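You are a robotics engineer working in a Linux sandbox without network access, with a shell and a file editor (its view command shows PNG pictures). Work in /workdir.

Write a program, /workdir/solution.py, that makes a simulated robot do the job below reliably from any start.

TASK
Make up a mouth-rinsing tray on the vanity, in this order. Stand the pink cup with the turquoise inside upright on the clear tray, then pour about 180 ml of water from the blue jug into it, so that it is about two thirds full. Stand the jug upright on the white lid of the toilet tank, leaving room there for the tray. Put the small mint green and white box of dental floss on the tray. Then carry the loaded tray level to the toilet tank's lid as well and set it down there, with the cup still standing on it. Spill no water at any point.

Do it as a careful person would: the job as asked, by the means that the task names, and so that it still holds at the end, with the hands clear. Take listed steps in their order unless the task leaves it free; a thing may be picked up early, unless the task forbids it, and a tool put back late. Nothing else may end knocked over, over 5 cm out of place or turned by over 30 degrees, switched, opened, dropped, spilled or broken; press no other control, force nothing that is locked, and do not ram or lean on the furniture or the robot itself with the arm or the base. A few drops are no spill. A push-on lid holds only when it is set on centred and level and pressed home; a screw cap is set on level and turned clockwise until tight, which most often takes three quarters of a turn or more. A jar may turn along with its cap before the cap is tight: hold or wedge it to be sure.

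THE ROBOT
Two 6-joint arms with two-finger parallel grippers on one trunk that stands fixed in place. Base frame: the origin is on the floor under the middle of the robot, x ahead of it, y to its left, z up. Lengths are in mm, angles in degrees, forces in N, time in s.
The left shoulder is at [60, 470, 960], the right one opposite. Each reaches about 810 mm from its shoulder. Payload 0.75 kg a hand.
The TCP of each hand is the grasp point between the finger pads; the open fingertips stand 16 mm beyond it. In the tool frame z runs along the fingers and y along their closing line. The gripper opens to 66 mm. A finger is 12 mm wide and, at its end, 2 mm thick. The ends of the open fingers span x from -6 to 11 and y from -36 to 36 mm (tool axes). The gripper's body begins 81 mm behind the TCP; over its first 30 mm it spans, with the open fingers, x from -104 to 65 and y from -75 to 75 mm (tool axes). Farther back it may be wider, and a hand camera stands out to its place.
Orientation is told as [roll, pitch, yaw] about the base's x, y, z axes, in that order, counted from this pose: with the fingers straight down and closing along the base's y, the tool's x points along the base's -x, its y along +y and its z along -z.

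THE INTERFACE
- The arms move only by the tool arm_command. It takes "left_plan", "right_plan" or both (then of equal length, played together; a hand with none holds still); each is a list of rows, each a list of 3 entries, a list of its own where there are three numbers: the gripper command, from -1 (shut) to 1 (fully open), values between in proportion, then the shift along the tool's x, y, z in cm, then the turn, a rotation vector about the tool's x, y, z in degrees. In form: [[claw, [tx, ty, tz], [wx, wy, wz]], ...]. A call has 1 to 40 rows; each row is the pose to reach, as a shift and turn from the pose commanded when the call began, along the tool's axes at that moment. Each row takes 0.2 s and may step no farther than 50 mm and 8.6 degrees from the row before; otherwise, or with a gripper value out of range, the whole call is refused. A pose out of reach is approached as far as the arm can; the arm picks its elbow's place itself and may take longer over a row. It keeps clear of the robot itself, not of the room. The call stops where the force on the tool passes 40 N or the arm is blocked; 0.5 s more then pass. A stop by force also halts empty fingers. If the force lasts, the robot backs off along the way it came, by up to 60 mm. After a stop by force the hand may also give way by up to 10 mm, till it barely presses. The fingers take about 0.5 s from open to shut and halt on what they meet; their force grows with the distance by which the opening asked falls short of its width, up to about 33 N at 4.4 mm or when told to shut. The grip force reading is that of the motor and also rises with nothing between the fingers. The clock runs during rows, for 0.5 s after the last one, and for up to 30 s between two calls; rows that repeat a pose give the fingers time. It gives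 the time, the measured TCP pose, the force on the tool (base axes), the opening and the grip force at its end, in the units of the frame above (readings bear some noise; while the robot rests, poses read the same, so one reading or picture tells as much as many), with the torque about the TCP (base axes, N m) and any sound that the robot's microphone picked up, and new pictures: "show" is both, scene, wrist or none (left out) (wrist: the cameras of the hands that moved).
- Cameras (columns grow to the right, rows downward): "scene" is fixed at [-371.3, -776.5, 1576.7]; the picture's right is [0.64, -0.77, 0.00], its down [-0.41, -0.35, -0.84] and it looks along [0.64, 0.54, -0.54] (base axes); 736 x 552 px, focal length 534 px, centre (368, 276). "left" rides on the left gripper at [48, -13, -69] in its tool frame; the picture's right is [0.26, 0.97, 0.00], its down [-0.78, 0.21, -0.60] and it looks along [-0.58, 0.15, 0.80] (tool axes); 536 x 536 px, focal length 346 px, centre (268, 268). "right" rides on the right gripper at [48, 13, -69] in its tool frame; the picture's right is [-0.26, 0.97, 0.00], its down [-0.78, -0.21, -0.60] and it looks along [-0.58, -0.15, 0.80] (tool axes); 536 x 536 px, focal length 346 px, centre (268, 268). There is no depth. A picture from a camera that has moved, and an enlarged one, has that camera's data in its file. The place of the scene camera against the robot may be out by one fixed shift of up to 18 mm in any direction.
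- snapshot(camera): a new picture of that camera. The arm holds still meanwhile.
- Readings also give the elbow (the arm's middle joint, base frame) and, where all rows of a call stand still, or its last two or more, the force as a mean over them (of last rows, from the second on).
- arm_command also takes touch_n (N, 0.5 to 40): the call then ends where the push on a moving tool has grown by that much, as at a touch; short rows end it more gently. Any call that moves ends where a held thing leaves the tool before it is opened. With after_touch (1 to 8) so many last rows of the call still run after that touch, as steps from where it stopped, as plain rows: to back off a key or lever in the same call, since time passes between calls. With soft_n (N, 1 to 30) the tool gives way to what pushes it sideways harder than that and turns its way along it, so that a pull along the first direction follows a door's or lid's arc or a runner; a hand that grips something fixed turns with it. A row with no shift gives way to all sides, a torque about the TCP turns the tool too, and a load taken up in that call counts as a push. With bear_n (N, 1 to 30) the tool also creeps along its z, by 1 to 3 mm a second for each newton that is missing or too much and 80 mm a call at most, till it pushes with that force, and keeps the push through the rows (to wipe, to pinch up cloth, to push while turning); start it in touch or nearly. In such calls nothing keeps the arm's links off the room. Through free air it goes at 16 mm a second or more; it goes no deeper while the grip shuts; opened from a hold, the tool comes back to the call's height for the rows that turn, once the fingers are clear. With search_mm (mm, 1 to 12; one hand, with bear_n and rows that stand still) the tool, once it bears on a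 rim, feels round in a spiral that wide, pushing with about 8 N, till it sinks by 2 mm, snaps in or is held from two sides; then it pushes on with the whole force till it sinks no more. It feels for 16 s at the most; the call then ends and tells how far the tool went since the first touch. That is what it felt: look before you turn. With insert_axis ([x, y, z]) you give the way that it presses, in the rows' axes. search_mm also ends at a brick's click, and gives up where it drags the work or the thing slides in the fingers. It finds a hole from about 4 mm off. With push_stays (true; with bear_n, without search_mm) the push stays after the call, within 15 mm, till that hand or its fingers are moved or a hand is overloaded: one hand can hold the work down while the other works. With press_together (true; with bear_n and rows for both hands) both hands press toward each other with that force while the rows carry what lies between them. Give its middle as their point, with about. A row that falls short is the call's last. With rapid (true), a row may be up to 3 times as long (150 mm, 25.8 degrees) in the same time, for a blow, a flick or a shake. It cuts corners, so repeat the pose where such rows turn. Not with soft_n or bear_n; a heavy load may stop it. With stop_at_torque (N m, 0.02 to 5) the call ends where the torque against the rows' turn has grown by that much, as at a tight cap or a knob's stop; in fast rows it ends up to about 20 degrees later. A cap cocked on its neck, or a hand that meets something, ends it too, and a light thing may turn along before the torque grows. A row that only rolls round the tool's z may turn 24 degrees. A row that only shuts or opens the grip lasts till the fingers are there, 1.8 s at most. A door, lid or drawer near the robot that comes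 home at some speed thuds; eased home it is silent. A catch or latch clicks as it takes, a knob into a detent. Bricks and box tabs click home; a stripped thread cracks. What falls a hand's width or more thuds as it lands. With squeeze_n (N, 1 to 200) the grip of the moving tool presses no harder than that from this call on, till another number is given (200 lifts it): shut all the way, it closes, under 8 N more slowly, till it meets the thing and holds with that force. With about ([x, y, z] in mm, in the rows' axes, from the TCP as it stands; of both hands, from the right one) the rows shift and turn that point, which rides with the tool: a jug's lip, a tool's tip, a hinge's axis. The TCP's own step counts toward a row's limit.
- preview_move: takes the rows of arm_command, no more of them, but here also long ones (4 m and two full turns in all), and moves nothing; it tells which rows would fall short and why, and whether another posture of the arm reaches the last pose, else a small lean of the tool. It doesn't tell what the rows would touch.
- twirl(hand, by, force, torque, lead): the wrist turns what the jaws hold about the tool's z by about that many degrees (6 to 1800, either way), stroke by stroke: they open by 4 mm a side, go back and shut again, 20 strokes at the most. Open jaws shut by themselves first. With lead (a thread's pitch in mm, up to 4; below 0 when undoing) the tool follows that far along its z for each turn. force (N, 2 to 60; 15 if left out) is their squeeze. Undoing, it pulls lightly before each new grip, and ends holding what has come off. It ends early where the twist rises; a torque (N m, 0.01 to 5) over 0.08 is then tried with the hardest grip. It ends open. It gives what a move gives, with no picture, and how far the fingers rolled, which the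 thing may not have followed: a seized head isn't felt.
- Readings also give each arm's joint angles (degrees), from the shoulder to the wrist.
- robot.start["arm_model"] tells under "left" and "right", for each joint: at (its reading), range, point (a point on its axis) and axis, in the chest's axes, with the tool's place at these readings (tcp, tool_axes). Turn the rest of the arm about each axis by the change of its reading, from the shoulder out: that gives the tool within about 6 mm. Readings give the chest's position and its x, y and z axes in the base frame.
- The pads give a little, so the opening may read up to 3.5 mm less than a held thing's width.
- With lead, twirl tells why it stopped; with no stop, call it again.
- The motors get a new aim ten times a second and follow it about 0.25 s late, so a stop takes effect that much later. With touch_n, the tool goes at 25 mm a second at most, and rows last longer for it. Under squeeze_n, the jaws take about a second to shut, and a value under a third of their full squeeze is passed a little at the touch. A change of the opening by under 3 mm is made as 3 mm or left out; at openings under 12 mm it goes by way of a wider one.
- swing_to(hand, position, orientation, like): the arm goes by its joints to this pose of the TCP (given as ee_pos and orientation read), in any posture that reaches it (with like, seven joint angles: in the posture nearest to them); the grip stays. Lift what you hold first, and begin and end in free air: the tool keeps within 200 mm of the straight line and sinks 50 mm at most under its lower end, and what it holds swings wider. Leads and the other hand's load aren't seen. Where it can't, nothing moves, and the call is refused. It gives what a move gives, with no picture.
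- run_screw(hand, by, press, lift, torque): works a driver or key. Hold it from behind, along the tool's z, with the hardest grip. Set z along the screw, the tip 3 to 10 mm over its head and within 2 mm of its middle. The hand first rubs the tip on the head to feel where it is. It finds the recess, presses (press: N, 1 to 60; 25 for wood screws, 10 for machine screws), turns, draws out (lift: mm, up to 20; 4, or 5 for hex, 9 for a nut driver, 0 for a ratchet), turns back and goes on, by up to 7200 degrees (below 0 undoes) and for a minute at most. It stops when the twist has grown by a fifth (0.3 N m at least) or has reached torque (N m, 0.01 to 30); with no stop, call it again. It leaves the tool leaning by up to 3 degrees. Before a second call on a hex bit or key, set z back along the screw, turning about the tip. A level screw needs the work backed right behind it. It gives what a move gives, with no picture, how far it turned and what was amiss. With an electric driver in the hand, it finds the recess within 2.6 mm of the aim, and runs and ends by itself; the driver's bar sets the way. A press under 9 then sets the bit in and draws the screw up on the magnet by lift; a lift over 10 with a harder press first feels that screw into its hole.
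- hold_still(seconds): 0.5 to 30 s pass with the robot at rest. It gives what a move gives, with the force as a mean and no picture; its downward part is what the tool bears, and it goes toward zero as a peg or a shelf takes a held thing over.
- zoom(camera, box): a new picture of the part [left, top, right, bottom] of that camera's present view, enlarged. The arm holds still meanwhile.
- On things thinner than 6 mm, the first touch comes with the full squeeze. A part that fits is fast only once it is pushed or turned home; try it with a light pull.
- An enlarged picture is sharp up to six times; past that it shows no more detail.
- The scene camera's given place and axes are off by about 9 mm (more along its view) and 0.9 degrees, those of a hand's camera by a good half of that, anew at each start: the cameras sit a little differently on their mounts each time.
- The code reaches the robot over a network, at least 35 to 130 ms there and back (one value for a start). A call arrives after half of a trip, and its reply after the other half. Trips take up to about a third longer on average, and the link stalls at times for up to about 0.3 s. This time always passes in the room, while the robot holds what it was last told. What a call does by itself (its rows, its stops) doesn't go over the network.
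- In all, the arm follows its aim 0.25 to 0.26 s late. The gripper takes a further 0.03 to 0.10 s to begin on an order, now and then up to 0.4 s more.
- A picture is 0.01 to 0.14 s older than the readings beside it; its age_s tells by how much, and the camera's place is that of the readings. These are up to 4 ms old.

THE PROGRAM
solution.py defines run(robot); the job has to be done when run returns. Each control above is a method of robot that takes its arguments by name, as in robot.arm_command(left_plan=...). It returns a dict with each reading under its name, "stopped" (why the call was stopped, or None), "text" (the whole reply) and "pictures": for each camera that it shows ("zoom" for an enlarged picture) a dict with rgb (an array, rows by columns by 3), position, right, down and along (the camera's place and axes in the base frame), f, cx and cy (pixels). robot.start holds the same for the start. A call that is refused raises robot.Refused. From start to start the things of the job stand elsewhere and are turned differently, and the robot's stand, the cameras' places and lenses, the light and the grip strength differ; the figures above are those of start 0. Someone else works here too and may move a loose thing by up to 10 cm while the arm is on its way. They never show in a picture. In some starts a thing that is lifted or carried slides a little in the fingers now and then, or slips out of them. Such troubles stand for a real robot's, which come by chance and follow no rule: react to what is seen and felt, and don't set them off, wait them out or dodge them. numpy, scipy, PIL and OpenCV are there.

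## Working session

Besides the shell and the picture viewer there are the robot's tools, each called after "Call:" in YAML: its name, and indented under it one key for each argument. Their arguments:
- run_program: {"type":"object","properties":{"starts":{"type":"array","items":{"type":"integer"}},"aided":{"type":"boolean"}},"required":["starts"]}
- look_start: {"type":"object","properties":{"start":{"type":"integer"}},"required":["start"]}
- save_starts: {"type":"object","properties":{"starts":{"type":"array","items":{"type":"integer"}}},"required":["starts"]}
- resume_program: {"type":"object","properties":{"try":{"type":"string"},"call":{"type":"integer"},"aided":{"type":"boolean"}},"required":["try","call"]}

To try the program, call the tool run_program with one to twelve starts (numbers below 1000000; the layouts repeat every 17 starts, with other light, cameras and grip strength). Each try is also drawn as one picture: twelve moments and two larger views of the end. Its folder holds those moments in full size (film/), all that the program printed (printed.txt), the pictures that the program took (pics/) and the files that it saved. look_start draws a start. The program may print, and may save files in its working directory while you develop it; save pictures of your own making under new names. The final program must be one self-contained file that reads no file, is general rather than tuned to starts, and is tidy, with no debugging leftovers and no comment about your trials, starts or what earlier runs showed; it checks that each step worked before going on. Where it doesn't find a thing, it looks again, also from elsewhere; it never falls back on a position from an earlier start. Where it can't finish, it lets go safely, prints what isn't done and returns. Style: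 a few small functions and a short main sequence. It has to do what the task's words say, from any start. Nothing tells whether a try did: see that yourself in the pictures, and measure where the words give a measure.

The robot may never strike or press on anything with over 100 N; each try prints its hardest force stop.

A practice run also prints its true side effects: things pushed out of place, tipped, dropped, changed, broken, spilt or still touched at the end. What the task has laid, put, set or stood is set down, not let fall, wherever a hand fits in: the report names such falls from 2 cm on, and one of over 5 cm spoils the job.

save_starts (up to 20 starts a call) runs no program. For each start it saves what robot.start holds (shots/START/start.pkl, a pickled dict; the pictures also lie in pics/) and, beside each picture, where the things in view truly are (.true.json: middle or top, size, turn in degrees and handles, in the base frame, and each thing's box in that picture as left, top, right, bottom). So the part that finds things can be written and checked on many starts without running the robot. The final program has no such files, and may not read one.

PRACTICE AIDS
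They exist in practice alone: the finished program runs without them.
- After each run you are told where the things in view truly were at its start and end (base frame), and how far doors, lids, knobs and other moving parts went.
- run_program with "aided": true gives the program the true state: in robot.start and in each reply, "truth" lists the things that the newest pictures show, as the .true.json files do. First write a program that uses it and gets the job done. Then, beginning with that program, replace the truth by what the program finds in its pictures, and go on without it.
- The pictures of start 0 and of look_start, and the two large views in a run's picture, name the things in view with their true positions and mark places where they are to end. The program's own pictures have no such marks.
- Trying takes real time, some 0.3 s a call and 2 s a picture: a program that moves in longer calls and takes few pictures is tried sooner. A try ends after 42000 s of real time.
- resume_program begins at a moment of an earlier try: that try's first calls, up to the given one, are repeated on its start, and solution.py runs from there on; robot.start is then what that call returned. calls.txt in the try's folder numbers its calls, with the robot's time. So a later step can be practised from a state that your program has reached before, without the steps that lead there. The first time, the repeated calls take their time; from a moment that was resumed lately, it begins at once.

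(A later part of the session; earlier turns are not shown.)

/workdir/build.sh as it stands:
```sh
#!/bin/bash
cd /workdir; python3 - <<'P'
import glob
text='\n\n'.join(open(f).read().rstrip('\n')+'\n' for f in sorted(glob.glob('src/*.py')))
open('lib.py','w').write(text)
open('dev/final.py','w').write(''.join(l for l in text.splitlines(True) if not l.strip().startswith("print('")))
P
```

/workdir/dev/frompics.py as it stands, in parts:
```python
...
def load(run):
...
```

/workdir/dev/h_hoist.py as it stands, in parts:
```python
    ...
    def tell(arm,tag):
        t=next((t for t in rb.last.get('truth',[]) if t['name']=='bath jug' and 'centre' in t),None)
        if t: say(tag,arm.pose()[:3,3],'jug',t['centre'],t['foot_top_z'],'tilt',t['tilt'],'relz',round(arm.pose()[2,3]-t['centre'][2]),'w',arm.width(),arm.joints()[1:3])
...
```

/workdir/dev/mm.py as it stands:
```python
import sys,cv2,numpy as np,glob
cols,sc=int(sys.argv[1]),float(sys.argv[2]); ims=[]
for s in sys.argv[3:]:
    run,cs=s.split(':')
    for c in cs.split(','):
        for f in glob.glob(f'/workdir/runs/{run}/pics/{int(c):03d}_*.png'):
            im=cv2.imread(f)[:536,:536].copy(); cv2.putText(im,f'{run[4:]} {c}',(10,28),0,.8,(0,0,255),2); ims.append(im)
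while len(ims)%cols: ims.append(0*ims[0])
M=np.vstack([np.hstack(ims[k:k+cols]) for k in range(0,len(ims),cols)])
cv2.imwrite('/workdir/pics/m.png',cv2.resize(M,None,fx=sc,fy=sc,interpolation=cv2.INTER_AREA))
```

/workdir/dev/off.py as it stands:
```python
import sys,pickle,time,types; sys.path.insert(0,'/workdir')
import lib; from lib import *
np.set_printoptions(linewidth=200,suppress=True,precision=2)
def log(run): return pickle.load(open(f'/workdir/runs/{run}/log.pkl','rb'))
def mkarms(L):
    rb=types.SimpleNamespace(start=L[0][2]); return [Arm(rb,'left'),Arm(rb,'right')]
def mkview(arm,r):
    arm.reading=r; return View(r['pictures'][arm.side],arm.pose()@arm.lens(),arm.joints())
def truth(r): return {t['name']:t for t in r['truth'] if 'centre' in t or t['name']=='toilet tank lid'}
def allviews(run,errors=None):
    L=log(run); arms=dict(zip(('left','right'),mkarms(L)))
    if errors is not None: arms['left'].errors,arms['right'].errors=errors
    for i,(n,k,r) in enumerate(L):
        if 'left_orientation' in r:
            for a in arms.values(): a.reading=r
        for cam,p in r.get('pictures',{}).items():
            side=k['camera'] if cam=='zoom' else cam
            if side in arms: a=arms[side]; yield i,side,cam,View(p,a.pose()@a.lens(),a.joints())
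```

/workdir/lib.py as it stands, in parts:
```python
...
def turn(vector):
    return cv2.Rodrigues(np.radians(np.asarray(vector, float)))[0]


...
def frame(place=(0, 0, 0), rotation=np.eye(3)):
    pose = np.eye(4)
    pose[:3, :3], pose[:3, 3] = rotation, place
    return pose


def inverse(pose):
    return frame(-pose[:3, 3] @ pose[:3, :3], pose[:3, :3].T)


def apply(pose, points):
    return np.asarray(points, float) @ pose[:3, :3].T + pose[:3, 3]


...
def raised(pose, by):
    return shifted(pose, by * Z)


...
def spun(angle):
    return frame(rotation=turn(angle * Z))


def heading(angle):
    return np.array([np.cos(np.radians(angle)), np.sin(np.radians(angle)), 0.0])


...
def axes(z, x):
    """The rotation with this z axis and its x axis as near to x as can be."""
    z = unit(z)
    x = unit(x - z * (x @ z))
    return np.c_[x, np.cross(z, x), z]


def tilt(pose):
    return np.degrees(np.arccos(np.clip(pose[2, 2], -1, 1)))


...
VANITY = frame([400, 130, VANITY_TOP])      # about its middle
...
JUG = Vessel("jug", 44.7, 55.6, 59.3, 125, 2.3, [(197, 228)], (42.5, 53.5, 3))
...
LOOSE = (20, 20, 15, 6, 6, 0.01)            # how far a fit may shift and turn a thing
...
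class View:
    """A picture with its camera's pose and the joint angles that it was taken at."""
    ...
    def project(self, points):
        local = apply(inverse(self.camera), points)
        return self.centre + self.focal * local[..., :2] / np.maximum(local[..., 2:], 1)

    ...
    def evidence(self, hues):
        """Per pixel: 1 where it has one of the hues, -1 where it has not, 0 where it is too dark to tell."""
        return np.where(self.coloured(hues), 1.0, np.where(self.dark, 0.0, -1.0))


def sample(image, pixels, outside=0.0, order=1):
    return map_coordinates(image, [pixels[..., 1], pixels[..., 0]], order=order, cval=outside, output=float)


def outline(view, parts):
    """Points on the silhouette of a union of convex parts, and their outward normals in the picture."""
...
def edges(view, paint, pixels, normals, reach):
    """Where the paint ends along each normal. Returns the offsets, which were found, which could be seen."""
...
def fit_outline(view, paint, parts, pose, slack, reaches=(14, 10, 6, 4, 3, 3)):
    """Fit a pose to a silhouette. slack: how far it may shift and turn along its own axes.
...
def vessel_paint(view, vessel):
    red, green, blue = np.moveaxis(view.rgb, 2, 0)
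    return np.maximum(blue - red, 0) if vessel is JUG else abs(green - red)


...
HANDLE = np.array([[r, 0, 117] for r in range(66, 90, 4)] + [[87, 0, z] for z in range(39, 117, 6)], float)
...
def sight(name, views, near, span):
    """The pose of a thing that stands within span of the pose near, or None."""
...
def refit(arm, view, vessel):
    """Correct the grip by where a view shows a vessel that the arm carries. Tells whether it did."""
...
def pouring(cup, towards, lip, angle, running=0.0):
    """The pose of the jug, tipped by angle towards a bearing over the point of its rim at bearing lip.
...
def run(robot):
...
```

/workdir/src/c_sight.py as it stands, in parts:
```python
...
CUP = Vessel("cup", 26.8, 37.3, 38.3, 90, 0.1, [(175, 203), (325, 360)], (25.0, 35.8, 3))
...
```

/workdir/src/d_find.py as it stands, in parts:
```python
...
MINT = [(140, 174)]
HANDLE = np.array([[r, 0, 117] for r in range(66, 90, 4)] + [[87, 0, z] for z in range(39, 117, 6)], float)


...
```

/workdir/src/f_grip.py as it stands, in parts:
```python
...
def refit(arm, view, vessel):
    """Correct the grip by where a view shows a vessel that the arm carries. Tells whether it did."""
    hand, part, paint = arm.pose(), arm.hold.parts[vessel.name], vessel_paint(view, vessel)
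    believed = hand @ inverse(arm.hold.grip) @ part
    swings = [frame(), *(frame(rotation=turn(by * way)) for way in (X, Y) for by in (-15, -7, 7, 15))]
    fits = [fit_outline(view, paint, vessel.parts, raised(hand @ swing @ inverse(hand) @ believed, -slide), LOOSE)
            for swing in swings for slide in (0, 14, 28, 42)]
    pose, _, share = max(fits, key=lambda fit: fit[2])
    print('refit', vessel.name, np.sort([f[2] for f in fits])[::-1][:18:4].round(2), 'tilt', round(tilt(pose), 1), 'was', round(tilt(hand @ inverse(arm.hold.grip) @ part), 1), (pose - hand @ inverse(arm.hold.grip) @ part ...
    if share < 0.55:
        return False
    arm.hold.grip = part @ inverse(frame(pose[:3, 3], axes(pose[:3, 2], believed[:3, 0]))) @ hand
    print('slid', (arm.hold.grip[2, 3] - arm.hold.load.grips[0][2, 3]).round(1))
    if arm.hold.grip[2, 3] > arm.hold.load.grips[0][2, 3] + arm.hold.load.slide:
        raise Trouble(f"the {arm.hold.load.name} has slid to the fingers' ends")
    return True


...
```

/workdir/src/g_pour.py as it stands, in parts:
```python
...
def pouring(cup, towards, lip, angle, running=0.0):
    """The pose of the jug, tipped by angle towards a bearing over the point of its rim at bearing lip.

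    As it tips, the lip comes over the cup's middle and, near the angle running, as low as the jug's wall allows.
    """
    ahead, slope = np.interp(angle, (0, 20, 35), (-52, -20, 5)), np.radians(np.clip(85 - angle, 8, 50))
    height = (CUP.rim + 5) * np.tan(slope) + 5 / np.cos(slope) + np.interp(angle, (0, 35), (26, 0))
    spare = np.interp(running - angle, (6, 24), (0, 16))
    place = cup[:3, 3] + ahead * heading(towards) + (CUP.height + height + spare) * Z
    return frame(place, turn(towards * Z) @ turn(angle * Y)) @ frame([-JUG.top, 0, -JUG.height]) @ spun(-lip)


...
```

View /workdir/pics/m.png

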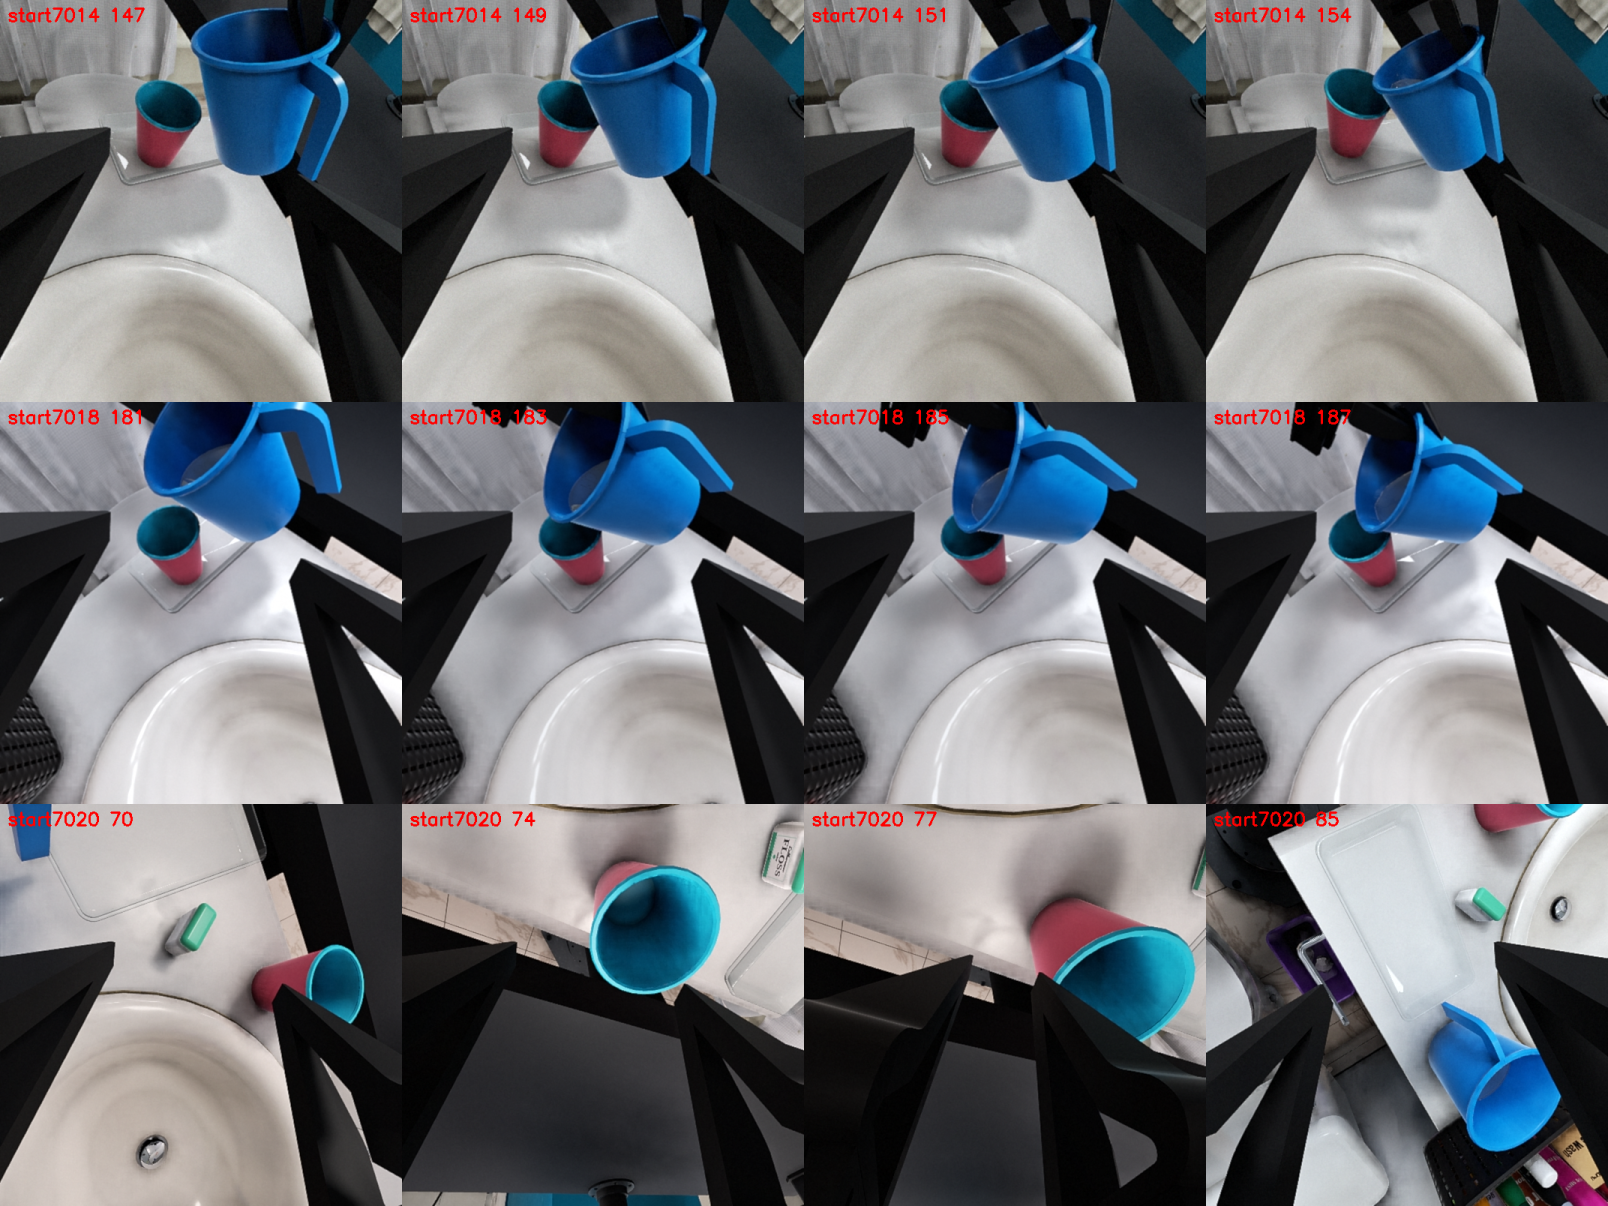

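```bash
cd /workdir; cat src/c_sight.py; cat dev/t_handle.py
```

```text
# ---------------------------------------------------------------- the things

VANITY_TOP = 780.0          # the room's frame is tied to the top of the vanity
VANITY = frame([400, 130, VANITY_TOP])      # about its middle
AROUND = np.array([heading(a) for a in np.arange(0, 360, 5.0)])


def ring(radius, height):
    return radius * AROUND + height * Z


class Vessel:
    """A round, tapering vessel with a rim. Its frame has its origin under the middle of its foot."""

    def __init__(self, name, foot, top, rim, height, bevel, hues, inside):
        self.name, self.foot, self.top, self.rim, self.height, self.hues = name, foot, top, rim, height, hues
        self.inside = inside            # inner radius at the bottom and at the top, and the bottom's height
        self.parts = [np.vstack([ring(foot - bevel, 0), ring(foot, bevel), ring(top, height - 4)]),
                      np.vstack([ring(rim, height - 3), ring(rim, height)])]
        self.points = np.vstack([ring(foot + (rim - foot) * t, height * t)[::4] for t in np.linspace(0, 1, 4)])
        self.flare = np.degrees(np.arctan2(top - foot, height - 4))


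CUP = Vessel("cup", 26.8, 37.3, 38.3, 90, 0.1, [(175, 203), (325, 360)], (25.0, 35.8, 3))
JUG = Vessel("jug", 44.7, 55.6, 59.3, 125, 2.3, [(197, 228)], (42.5, 53.5, 3))
VESSELS = {"cup": CUP, "jug": JUG}


# ---------------------------------------------------------------- seeing

LOOSE = (20, 20, 15, 6, 6, 0.01)            # how far a fit may shift and turn a thing
STANDING = (20, 20, 2, 0.1, 0.1, 0.01)


class View:
    """A picture with its camera's pose and the joint angles that it was taken at."""

    def __init__(self, picture, camera, joints=None):
        self.camera, self.joints, self.focal = camera, joints, picture["f"]
        self.centre = np.array([picture["cx"], picture["cy"]]) - 0.5
        rgb = picture["rgb"].astype(np.float32)
        pale = rgb[(np.ptp(rgb, axis=2) < 0.2 * rgb.max(2)) & (rgb.max(2) > 110)]
        white = np.median(pale, axis=0) if len(pale) > 2000 else np.ones(3, np.float32)
        self.rgb = rgb * (white.mean() / white)
        self.hsv = cv2.cvtColor(cv2.GaussianBlur(self.rgb, (0, 0), 0.7), cv2.COLOR_RGB2HSV)
        self.dark = (self.hsv[..., 2] < 60) & (self.hsv[..., 2] * self.hsv[..., 1] < 16)

    def project(self, points):
        local = apply(inverse(self.camera), points)
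        return self.centre + self.focal * local[..., :2] / np.maximum(local[..., 2:], 1)

    def onto(self, pixels, height):
        """Where the pixels' rays meet a level plane."""
        rays = np.c_[(pixels - self.centre) / self.focal, np.ones(len(pixels))] @ self.camera[:3, :3].T
        return self.camera[:3, 3] + rays * (height - self.camera[2, 3]) / rays[:, 2:]

    def coloured(self, hues):
        hue, saturation, value = np.moveaxis(self.hsv, 2, 0)
        return np.any([(hue >= a) & (hue <= b) for a, b in hues], axis=0) & (saturation > 0.27) & (value > 30)

    def evidence(self, hues):
        """Per pixel: 1 where it has one of the hues, -1 where it has not, 0 where it is too dark to tell."""
        return np.where(self.coloured(hues), 1.0, np.where(self.dark, 0.0, -1.0))


def sample(image, pixels, outside=0.0, order=1):
    return map_coordinates(image, [pixels[..., 1], pixels[..., 0]], order=order, cval=outside, output=float)


def outline(view, parts):
    """Points on the silhouette of a union of convex parts, and their outward normals in the picture."""
    hulls, found = [], []
    for corners in parts:
        pixels = view.project(corners)
        order = cv2.convexHull(pixels.astype(np.float32), returnPoints=False)[:, 0]
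        order = np.r_[order, order[0]]
        sides = np.diff(pixels[order], axis=0)
        lengths = np.linalg.norm(sides, axis=1) + 1e-9
        hulls.append((corners[order], pixels[order[:-1]], sides[:, ::-1] * [1, -1] / lengths[:, None], lengths))
    for corners, _, normals, lengths in hulls:
        ends = np.r_[0, np.cumsum(lengths)]
        marks = np.linspace(0, ends[-1], int(np.clip(ends[-1] / 4, 24, 300)), endpoint=False)
        points = np.stack([np.interp(marks, ends, c) for c in corners.T], axis=1)
        pixels, free = view.project(points), np.ones(len(marks), bool)
        for other, starts, others_normals, _ in hulls:
            if other is not corners:
                free &= ((pixels[:, None] - starts) * others_normals).sum(2).max(1) > 1
        found.append((points[free], normals[np.searchsorted(ends, marks, "right") - 1][free]))
    return np.vstack([f[0] for f in found]), np.vstack([f[1] for f in found])


def edges(view, paint, pixels, normals, reach):
    """Where the paint ends along each normal. Returns the offsets, which were found, which could be seen."""
    offsets = np.arange(-reach - 2, reach + 2.1, 0.5)
    probes = pixels[:, None] + normals[:, None] * offsets[:, None]
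    fall = -2 * gaussian_filter1d(sample(paint, probes), 1.6, axis=1, order=1)
    rows, best = np.arange(len(pixels)), np.clip(fall.argmax(1), 1, len(offsets) - 2)
    before, peak, after = (fall[rows, best + k] for k in (-1, 0, 1))
    at = offsets[best] + 0.25 * (before - after) / np.minimum(before - 2 * peak + after, -1e-6)
    hidden = sample(view.dark, probes, outside=1, order=0) > 0
    seen = ~(hidden & ((abs(offsets) <= 2) | (abs(offsets - at[:, None]) <= 2.5))).any(1)
    return at, seen & (peak > 5) & (abs(at) < reach), seen


def fit_outline(view, paint, parts, pose, slack, reaches=(14, 10, 6, 4, 3, 3)):
    """Fit a pose to a silhouette. slack: how far it may shift and turn along its own axes.

    Returns the pose, the information matrix of those six freedoms and the share of the outline that fits.
    """
    start, prior, moved = pose, np.diag(1 / np.square(slack)), np.zeros(6)
    for reach in reaches:
        points, normals = outline(view, [apply(pose, part) for part in parts])
        pixels = view.project(points)
        at, found, seen = edges(view, paint, pixels, normals, reach)
        local = apply(inverse(pose), points)
        nudges = [frame(0.01 * d[:3], turn(0.01 * d[3:])) for d in np.eye(6)]
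        slopes = np.stack([((view.project(apply(pose @ n, local)) - pixels) * normals).sum(1) for n in nudges], 1) * 100
        step = np.zeros(6)
        for _ in range(6):
            weights = found / (1 + ((at - slopes @ step) / (reach / 5)) ** 2) / (reach / 3) ** 2
            information = slopes.T @ (slopes * weights[:, None]) + prior
            step = np.linalg.solve(information, slopes.T @ (weights * at) - prior @ moved)
        moved += step
        pose = start @ frame(moved[:3], turn(moved[3:]))
    fitting = found & (abs(at - slopes @ step) < 1)
    return pose, information, fitting.sum() / max(seen.sum(), np.clip(0.35 * len(seen), 20, 50))


def vessel_paint(view, vessel):
    red, green, blue = np.moveaxis(view.rgb, 2, 0)
    return np.maximum(blue - red, 0) if vessel is JUG else abs(green - red)


def best_place(view, evidence, parts, places):
    """The one of the places where the shape has its colour just inside its silhouette and not outside."""
    best, best_score = None, 0.15
    mouth = parts[-1][::9] * [0.8, 0.8, 1]
    for cell in np.unique(places // 100, axis=0):
        near = places[(places // 100 == cell).all(1)]
        near = near[sample(evidence, view.project(near[:, None] + mouth), order=0).mean(1) > 0]
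        if len(near) == 0 or apply(inverse(view.camera), near.mean(0) + mouth.mean(0))[2] < 90:
            continue
        points, normals = outline(view, [part + near.mean(0) for part in parts])
        pixels = view.project(points[::3] + (near - near.mean(0))[:, None])
        inner, outer = (sample(evidence, pixels + k * normals[::3], order=0) for k in (-5, 5))
        scores = np.minimum(inner, -outer).mean(1) + 0.2 * inner.mean(1)
        if scores.max() > best_score:
            best, best_score = near[scores.argmax()], scores.max()
    return best


def sight_vessel(view, vessel, near=VANITY, span=370, slack=LOOSE):
    """The pose and information matrix of a vessel that stands within span of the pose near, or None."""
    steps = np.arange(-span, span + 1, min(5, span / 10))
    places = near[:3, 3] + np.array([[x, y, 0] for x in steps for y in steps])
    for place in (best_place(view, view.evidence(vessel.hues), vessel.parts, places), near[:3, 3]):
        if place is not None:
            pose, information, share = fit_outline(view, vessel_paint(view, vessel), vessel.parts, frame(place), slack)
            if share > 0.6:
                return pose, information
    return None


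# ---------------------------------------------------------------- calibration

FINGER_CORNERS = np.array([[7.5, -33.7, 17.2], [7.5, 33.7, 17.2]])    # of the open fingers, in the tool's frame


def finger_corners(arm, views):
    """The pixels of the two fingers' corners, from what stays dark in all views."""
    dark = (np.max([v.rgb.max(2) for v in views], axis=0) < 110).astype(np.uint8)
    labels = cv2.connectedComponents(dark)[1]
    ways = [(0.3, -0.95), (-0.68, -0.73)] if arm.side == "right" else [(0.68, -0.73), (-0.3, -0.95)]
    corners = []
    for border, way in zip((labels[240:400, 0], labels[240:400, -1]), ways):
        rows, columns = np.nonzero(labels == np.bincount(border[border > 0], minlength=1).argmax())
        pixels = np.c_[columns, rows]
        corners.append(pixels[(pixels @ way).argmax()])
    return np.array(corners, float)


def calibrate(arms, views):
    """Fit the arms' errors to their views of the standing cup and jug. Returns the typical misfit."""
    sightings = []
    for (k, arm), (j, vessel) in itertools.product(enumerate(arms), enumerate((CUP, JUG))):
        for view in views[arm.side]:
            if found := sight_vessel(view, vessel):
                spread = np.linalg.inv(found[1])[:5, :5] + np.diag([0.3, 0.3, 0.3, 0.1, 0.1]) ** 2
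                sightings.append((k, j, view.joints, inverse(view.camera) @ found[0], found[0][:2, 3],
                                  np.linalg.cholesky(np.linalg.inv(spread)).T))
    if any(sum(s[:2] == key for s in sightings) < 2 for key in itertools.product((0, 1), (0, 1))):
        return np.inf
    corners = [finger_corners(arm, views[arm.side]) for arm in arms]
    lens = views["left"][0]

    def misfits(values):
        places, errors = values[:4].reshape(2, 2), values[4:].reshape(2, -1)
        rows = []
        for k, j, joints, seen, _, weight in sightings:
            back = inverse(arms[k].pose_at(joints, errors[k]) @ arms[k].lens(errors[k]) @ seen)
            rows.append(weight @ np.r_[apply(back, [*places[j], VANITY_TOP]), np.degrees([-back[1, 2], back[0, 2]])])
        for arm, error, pixels in zip(arms, errors, corners):
            expected = lens.project(apply(lens.camera @ inverse(arm.lens(error)), FINGER_CORNERS))
            rows += [(expected - pixels).ravel() / 1.5, error / ERROR_SIZE]
        return np.concatenate(rows)

    places = [np.median([s[4] for s in sightings if s[1] == j], axis=0) for j in (0, 1)]
    values = np.concatenate(places + [arm.errors for arm in arms])
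    for loss in ("soft_l1", "cauchy"):
        values = least_squares(misfits, values, loss=loss, f_scale=2.5, max_nfev=30).x
    for arm, errors in zip(arms, values[4:].reshape(2, -1)):
        arm.errors = errors
        for view in views[arm.side]:
            view.camera = arm.pose_at(view.joints) @ arm.lens()
    return np.percentile(np.linalg.norm(misfits(values)[:5 * len(sightings)].reshape(-1, 5), axis=1), 85)
from frompics import *
ims=[]
for run,ns in (('039_start7005',(136,202,171,175)),('039_start7006',(143,163))):
    room,V=load(run)
    for n in ns:
        v=V[n]; p=free_jug(v,(500,-50) if '7005' in run else (280,60),(0,70))[0]
        best=None
        for hb in handle_bearing([v],p)+np.arange(-8,9):
            P=frame(p[:3,3],axes(p[:3,2],heading(hb)))
            s=sample(cv2.distanceTransform(v.coloured(JUG.hues).astype(np.uint8),cv2.DIST_L2,3),v.project(apply(P,[[90,0,z] for z in range(60,105,5)]))).mean()
            if best is None or s>best[0]: best=s,P
        P=best[1]; r,z=np.meshgrid(np.arange(30,120,.25),np.arange(135,0,-.25))
        px=v.project(apply(P,np.dstack([r,0*r,z]))); im=np.dstack([sample(v.rgb[...,k],px) for k in (2,1,0)]).clip(0,255).astype(np.uint8)
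        for zz in range(10,130,10): cv2.line(im,(0,int((135-zz)*4)),(360,int((135-zz)*4)),(0,0,255) if zz==30 else (90,90,90),1)
        for rr in range(40,120,10): cv2.line(im,(int((rr-30)*4),0),(int((rr-30)*4),540),(0,0,255) if rr==100 else (90,90,90),1)
        ims.append(im)
cv2.imwrite('/workdir/pics/m.png',cv2.resize(np.hstack(ims),None,fx=.85,fy=.85))
```

```bash
cd /workdir/dev; cat > mk_pourset.py <<'EOF'
from audit2 import *
def one(run):
    with contextlib.redirect_stdout(io.StringIO()): room,V=load(run)
    N=sorted(V); out=[]; G=[[N[0]]]
    for a,b in zip(N,N[1:]):
        if np.linalg.norm(V[a].camera[:3,3]-V[b].camera[:3,3])<6: G[-1].append(b)
        else: G.append([b])
    for g in G:
        if len(g)<6: continue
        c=sight('cup',[V[g[0]]],raised(VANITY,4),370); first=62 if (run,g[0])==('042_start7005',172) else 52.4
        run_=first*(int(run[:3])>=42); A=[0,0,first-24,first-12,first-6,first-6]
        def sc(tw):
            s=0
            for n,a in zip(g,A):
                v=V[n]; p=pouring(c,tw,0,a,run_); pts,nr=outline(v,[apply(p,x) for x in JUG.parts]); px=v.project(pts); ev=v.evidence(JUG.hues)
                s+=np.minimum(sample(ev,px-7*nr,order=0),-sample(ev,px+7*nr,order=0)).mean()
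            return s
        tw=max(range(-180,180,15),key=sc)
        lips=np.arange(-180,180,2.); votes=0
        for n,a in zip(g,A):
            v=V[n]; p=pouring(c,tw,0,a,run_); f=fit_outline(v,vessel_paint(v,JUG),JUG.parts,p,LOOSE); p=f[0] if f[2]>.8 else p
            ev=v.evidence(JUG.hues); cv2.fillConvexPoly(ev,cv2.convexHull(v.project(apply(p,np.vstack(JUG.parts))).astype(np.int32)),0)
            votes=votes+sample(ev,v.project(np.array([apply(p@spun(-l),HANDLE) for l in lips]))).mean(1)
        lip=lips[gaussian_filter1d(votes,1,mode='wrap').argmax()]
        for k,(n,a) in enumerate(zip(g,A)):
            if k: out.append((run,n,k,V[n].camera,pouring(c,tw,lip,a,run_),c,tw,lip))
    return out
if __name__=='__main__':
    from multiprocessing import Pool
    S=sum(Pool(2).map(one,sys.argv[1:]),[]); pickle.dump(S,open('state/pourset.pkl','wb'))
    for s in S[::5]: print(s[0],s[1],s[-2:])
EOF
time python3 mk_pourset.py $(ls ../runs | grep -E '^(038|039|04)')
```

```text
038_start7001 182 (-15, np.float64(138.0))
038_start7002 182 (-30, np.float64(66.0))
038_start7003 152 (135, np.float64(-42.0))
038_start7004 141 (-15, np.float64(80.0))
039_start7005 286 (105, np.float64(-64.0))
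039_start7006 145 (-60, np.float64(-120.0))
039_start7007 151 (-180, np.float64(-50.0))
039_start7008 150 (-15, np.float64(-130.0))
039_start7009 142 (165, np.float64(-62.0))
039_start7010 143 (120, np.float64(-72.0))
042_start7005 150 (120, np.float64(-50.0))
042_start7005 174 (135, np.float64(-54.0))
042_start7006 145 (-45, np.float64(-116.0))
043_start7011 150 (150, np.float64(-50.0))
043_start7012 143 (-45, np.float64(-146.0))
043_start7016 183 (-45, np.float64(164.0))
043_start7019 185 (-30, np.float64(42.0))
045_start7013 150 (120, np.float64(-54.0))
045_start7014 145 (-45, np.float64(-136.0))
045_start7014 355 (-45, np.float64(-154.0))
045_start7015 190 (135, np.float64(-46.0))
045_start7017 175 (135, np.float64(-44.0))
045_start7018 179 (-30, np.float64(-138.0))
045_start7018 260 (-45, np.float64(-172.0))
045_start7020 189 (135, np.float64(-44.0))
real	2m40.741s
user	4m57.942s
sys	0m2.699s
```

```bash
cd /workdir/dev; cat > t_refit.py <<'EOF'
from frompics import *
np.set_printoptions(precision=0,suppress=True)
S=pickle.load(open('state/pourset.pkl','rb'))
def view(s):
    f=f'/workdir/runs/{s[0]}/pics/{s[1]:03d}_left.png'; p=json.load(open(f[:-3]+'json')); p['rgb']=cv2.imread(f)[...,::-1]; return View(p,s[3])
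def hide(v,jug,r):
    m=v.dark.astype(np.uint8); P=apply(jug,HANDLE)
    for px,d in zip(v.project(P),apply(inverse(v.camera),P)[:,2]): cv2.circle(m,px.astype(int),int(r*v.focal/d),1,-1)
    v.dark=m>0
def fits(v,b,lip):
    hand=b@spun(lip)@frame([-49.5,0,106]); paint=vessel_paint(v,JUG)
    swings = [frame(), *(frame(rotation=turn(by * way)) for way in (X, Y) for by in (-15, -7, 7, 15))]
    return [fit_outline(v, paint, JUG.parts, raised(hand @ sw @ inverse(hand) @ b, -slide), LOOSE) for sw in swings for slide in (0, 14, 28, 42)]
def liperr(p,s):
    b,tw,lip=s[4],s[6],s[7]; p=frame(p[:3,3],axes(p[:3,2],b[:3,0])); L=JUG.top*heading(lip)+125*Z
    return np.r_[(apply(p,L)-apply(b,L))@turn(tw*Z),tilt(p)-tilt(b)]
def one(s):
    out=f'{s[0][-4:]} {s[1]} k{s[2]}'; ims=[]
    for r in (0,14):
        v=view(s)
        if r: hide(v,s[4],r)
        F=fits(v,s[4],s[7]); p,_,sh=max(F,key=lambda f:f[2]); e=liperr(p,s)
        rival=max([f[2] for f in F if np.linalg.norm((liperr(f[0],s)-e)[:3])>10],default=0)
        out+=f' | {e} {sh:.2f} rival {rival:.2f} own {F[0][2]:.2f}'
        im=np.ascontiguousarray(v.rgb.clip(0,255).astype(np.uint8)); im[v.dark]//=2
        pts,nr=outline(v,[apply(p,x) for x in JUG.parts]); px=v.project(pts); at,fo,se=edges(v,vessel_paint(v,JUG),px,nr,3)
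        for q,a,f,z in zip(px,at,fo,se): cv2.circle(im,q.round().astype(int),1,(0,255,0) if f and abs(a)<1 else (255,0,0) if z else (255,255,0),-1)
        ims.append(im[:300,136:])
    return out,np.vstack(ims)
if __name__=='__main__':
    from multiprocessing import Pool
    sel=[s for s in S if not sys.argv[1:] or f'{s[0][-4:]}:{s[1]}' in sys.argv[1:]]
    R=Pool(2).map(one,sel)
    for r in R: print(r[0])
    if sys.argv[1:]: cv2.imwrite('/workdir/pics/m.png',np.hstack([r[1] for r in R])[...,::-1])
EOF
time python3 t_refit.py 7014:149 7014:151 7018:183 7018:185
```

```text
7014 149 k3 | [ 4.  1.  0. -3.] 0.66 rival 0.54 own 0.63 | [ 4.  1.  1. -3.] 0.86 rival 0.55 own 0.78
7014 151 k4 | [ 4. -1.  1. -2.] 0.64 rival 0.54 own 0.63 | [ 4. -1.  0. -2.] 0.94 rival 0.44 own 0.93
7018 183 k3 | [ 4. -2. -3. -1.] 0.72 rival 0.67 own 0.69 | [ 3. -1. -2. -1.] 0.90 rival 0.28 own 0.85
7018 185 k4 | [-2. 16. 15.  2.] 0.74 rival 0.71 own 0.70 | [ 2.  1. -1.  1.] 0.96 rival 0.52 own 0.95
real	0m2.624s
user	0m4.546s
sys	0m0.125s
```

View /workdir/pics/m.png

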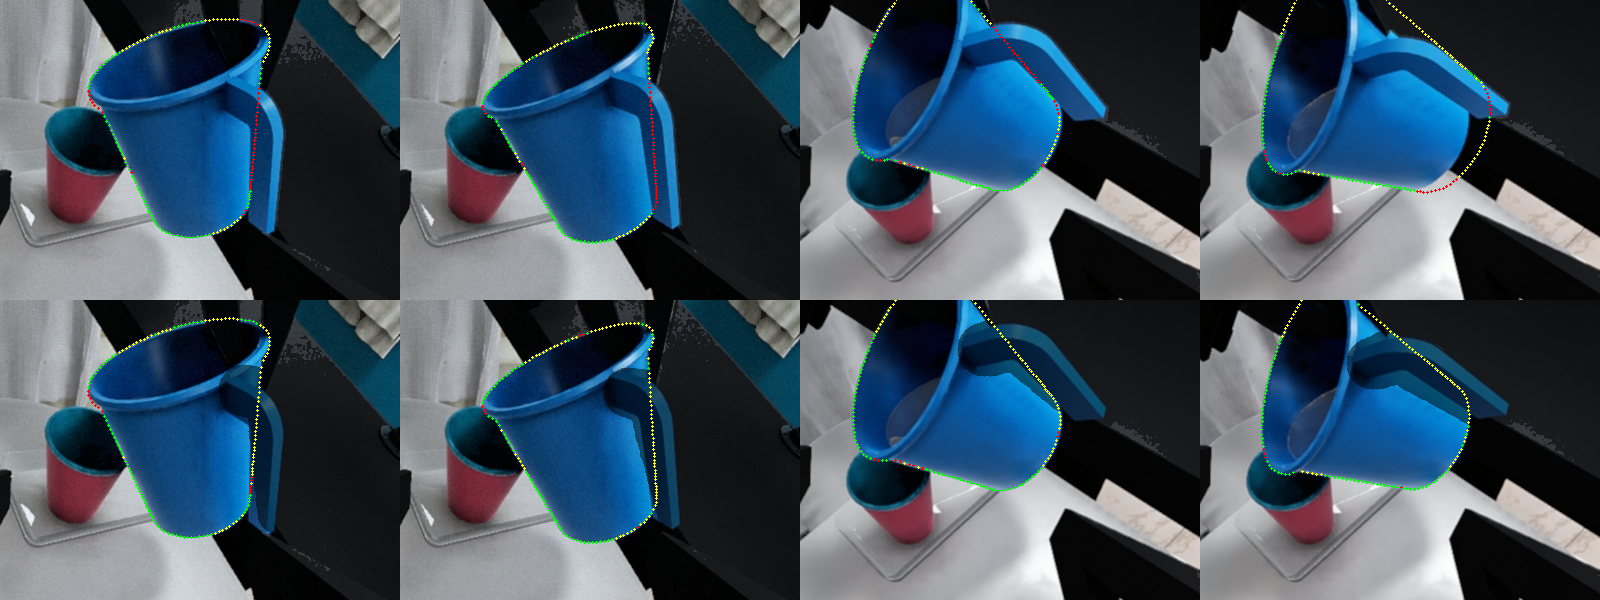

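```bash
cd /workdir/dev; time python3 t_refit.py > /tmp/refit.txt; python3 - <<'EOF'
import re,numpy as np
R=[]
for l in open('/tmp/refit.txt'):
    p=l.split('|'); v=[np.array(re.findall(r'-?\d+\.\d*',x),float) for x in p[1:]]; R.append(v)
    if min(x[4]-x[5] for x in v)<.15 or abs(v[0][:3]-v[1][:3]).max()>2.5: print(l,end='')
R=np.array(R); print(len(R),'share',np.percentile(R[:,:,4],[0,5,50],axis=0).T,'margin',np.percentile(R[:,:,4]-R[:,:,5],[0,5,50],axis=0).T)
EOF
```

```text
7012 149 k4 | [ 2.  0. -5. -1.] 0.71 rival 0.61 own 0.69 | [ 2.  0. -5. -0.] 0.92 rival 0.58 own 0.90
7012 151 k5 | [ 2. -1. -6. -0.] 0.74 rival 0.63 own 0.71 | [ 2. -1. -6.  0.] 0.99 rival 0.57 own 0.99
7016 183 k1 | [-1.  0. -6.  0.] 0.96 rival 0.74 own 0.90 | [-1.  1. -6.  1.] 0.88 rival 0.78 own 0.88
7014 149 k3 | [ 4.  1.  0. -3.] 0.66 rival 0.54 own 0.63 | [ 4.  1.  1. -3.] 0.86 rival 0.55 own 0.78
7014 151 k4 | [ 4. -1.  1. -2.] 0.64 rival 0.54 own 0.63 | [ 4. -1.  0. -2.] 0.94 rival 0.44 own 0.93
7014 154 k5 | [ 3. -5. -6. -1.] 0.73 rival 0.71 own 0.68 | [  7. -24. -21.  -2.] 0.86 rival 0.72 own 0.86
7018 183 k3 | [ 4. -2. -3. -1.] 0.72 rival 0.67 own 0.69 | [ 3. -1. -2. -1.] 0.90 rival 0.28 own 0.85
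7018 185 k4 | [-2. 16. 15.  2.] 0.74 rival 0.71 own 0.70 | [ 2.  1. -1.  1.] 0.96 rival 0.52 own 0.95
7018 187 k5 | [  5. -14. -18.  -1.] 0.78 rival 0.76 own 0.73 | [  5. -14. -18.  -1.] 0.99 rival 0.78 own 0.98
125 share [[0.64  0.748 0.94 ]
 [0.86  0.902 0.96 ]] margin [[0.02  0.112 0.54 ]
 [0.1   0.286 0.52 ]]
real	0m53.070s
user	1m42.754s
sys	0m0.288s
```

```bash
cd /workdir; cat dev/ed.py; python3 - <<'EOF'
import sys; sys.path.insert(0,'dev')
def sub(f,a,b):
    s=open('src/'+f).read(); assert s.count(a)==1,(f,a,s.count(a)); open('src/'+f,'w').write(s.replace(a,b))
H='HANDLE = np.array([[r, 0, 117] for r in range(66, 90, 4)] + [[87, 0, z] for z in range(39, 117, 6)], float)\n'
sub('d_find.py',H,'')
sub('c_sight.py','VESSELS = {"cup": CUP, "jug": JUG}\n','VESSELS = {"cup": CUP, "jug": JUG}\n'+H)
sub('c_sight.py','''    def coloured(self, hues):''','''    def hide(self, points, radius):
        """Leave what shows within a radius of the points out of later fits, as if it were too dark to tell."""
        dark = self.dark.astype(np.uint8)
        for pixel, depth in zip(self.project(points), apply(inverse(self.camera), points)[:, 2].clip(50)):
            cv2.circle(dark, pixel.astype(int), int(radius * self.focal / depth), 1, -1)
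        self.dark = dark > 0

    def coloured(self, hues):''')
sub('f_grip.py','''    """Correct the grip by where a view shows a vessel that the arm carries. Tells whether it did."""
''','''    """Correct the grip by where a view shows a vessel that the arm carries. Tells whether it did.

    The farther a fit lies from where the vessel was believed to be, the better it has to match.
    """
''')
sub('f_grip.py','''    swings = [frame(),''','''    if vessel is JUG:
        view.hide(apply(believed, HANDLE), 14)
    swings = [frame(),''')
sub('f_grip.py','''key=lambda fit: fit[2])
    print('refit\'''','''key=lambda fit: fit[2] - 0.002 * np.linalg.norm((fit[0] - believed)[:3, 3]))
    print('refit\'''')
sub('g_pour.py','np.tan(slope) + 5 / np.cos(slope)','np.tan(slope) + 7 / np.cos(slope)')
EOF
./build.sh; paste <(grep snapshot runs/045_start7014/calls.txt) <(ls runs/045_start7014/pics | grep png | tail -n +4) | sed -n '42,100p' | sed 's/ s snapshot//' | paste - - - -
```

```text
def sub(f,a,b,n=1):
    f='/workdir/src/'+f if '/' not in f else f
    s=open(f).read(); assert s.count(a)>=1,(f,a); assert n==0 or s.count(a)==1,('many',a); open(f,'w').write(s.replace(a,b))
123 385.0	154_left.png	136 422.3	168_right.png	138 430.3	171_right.png	141 441.3	174_left.png
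144 452.3	177_left.png	146 456.6	180_left.png	149 466.4	183_left.png	152 474.2	186_right.png
154 481.6	189_right.png	156 486.3	191_right.png	158 488.4	193_right.png	161 500.1	196_right.png
163 506.4	198_right.png	166 523.9	202_right.png	169 527.5	205_right.png	174 540.9	210_left.png
180 571.4	217_left.png	195 610.9	233_right.png	197 618.9	235_right.png	200 630.0	239_left.png
202 638.4	241_left.png	204 642.4	243_left.png	207 654.6	246_left.png	210 664.9	250_right.png
213 674.4	253_right.png	215 679.9	255_right.png	217 682.3	257_right.png	220 700.6	261_right.png
222 707.3	263_right.png	225 722.1	266_right.png	228 725.8	269_right.png	236 741.4	278_left.png
242 771.0	284_left.png	257 810.1	300_right.png	259 818.1	302_right.png	262 828.8	306_left.png
264 837.2	308_left.png	266 841.1	310_left.png	269 853.2	313_left.png	272 863.2	316_right.png
275 872.7	320_right.png	277 878.2	322_right.png	279 880.3	324_right.png	283 899.0	328_right.png
285 905.7	330_right.png	288 922.3	334_right.png	291 925.9	337_right.png	296 939.3	342_left.png
302 968.5	348_left.png	306 985.0	353_left.png	308 985.9	355_left.png	310 990.2	357_left.png
312 993.3	359_left.png	314 995.5	361_left.png	316 996.9	363_left.png	325 1010.9	372_left.png
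327 1013.5	374_left.png	342 1052.4	390_right.png	345 1062.0	393_right.png	
```

```bash
cd /workdir; python3 dev/mm.py 4 0.75 045_start7014:205,210,217,233,278,284,348,353; sed -n '174,196p;236,258p;296,306p' runs/045_start7014/calls.txt | paste - - - - - -
```

```text
174 540.9 s snapshot	175 547.4 s arm_command	176 556.0 s arm_command	177 564.5 s arm_command	178 566.1 s arm_command	179 571.4 s arm_command
180 571.4 s snapshot	181 577.1 s arm_command	182 582.5 s arm_command	183 589.1 s arm_command	184 593.7 s arm_command	185 595.1 s arm_command
186 596.4 s arm_command	187 597.6 s arm_command	188 598.7 s arm_command	189 599.9 s arm_command	190 600.6 s arm_command	191 602.4 s arm_command
192 604.9 s arm_command	193 606.7 s arm_command	194 610.9 s arm_command	195 610.9 s snapshot	196 618.8 s arm_command	236 741.4 s snapshot
237 747.9 s arm_command	238 756.5 s arm_command	239 765.1 s arm_command	240 765.9 s arm_command	241 771.0 s arm_command	242 771.0 s snapshot
243 776.6 s arm_command	244 781.8 s arm_command	245 788.8 s arm_command	246 793.1 s arm_command	247 794.5 s arm_command	248 795.9 s arm_command
249 797.0 s arm_command	250 798.1 s arm_command	251 799.3 s arm_command	252 800.1 s arm_command	253 801.8 s arm_command	254 804.4 s arm_command
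255 806.1 s arm_command	256 810.1 s arm_command	257 810.1 s snapshot	258 818.0 s arm_command	296 939.3 s snapshot	297 945.5 s arm_command
298 954.1 s arm_command	299 962.6 s arm_command	300 963.4 s arm_command	301 968.4 s arm_command	302 968.5 s snapshot	303 973.6 s arm_command
304 979.1 s arm_command	305 985.0 s arm_command	306 985.0 s snapshot			
```

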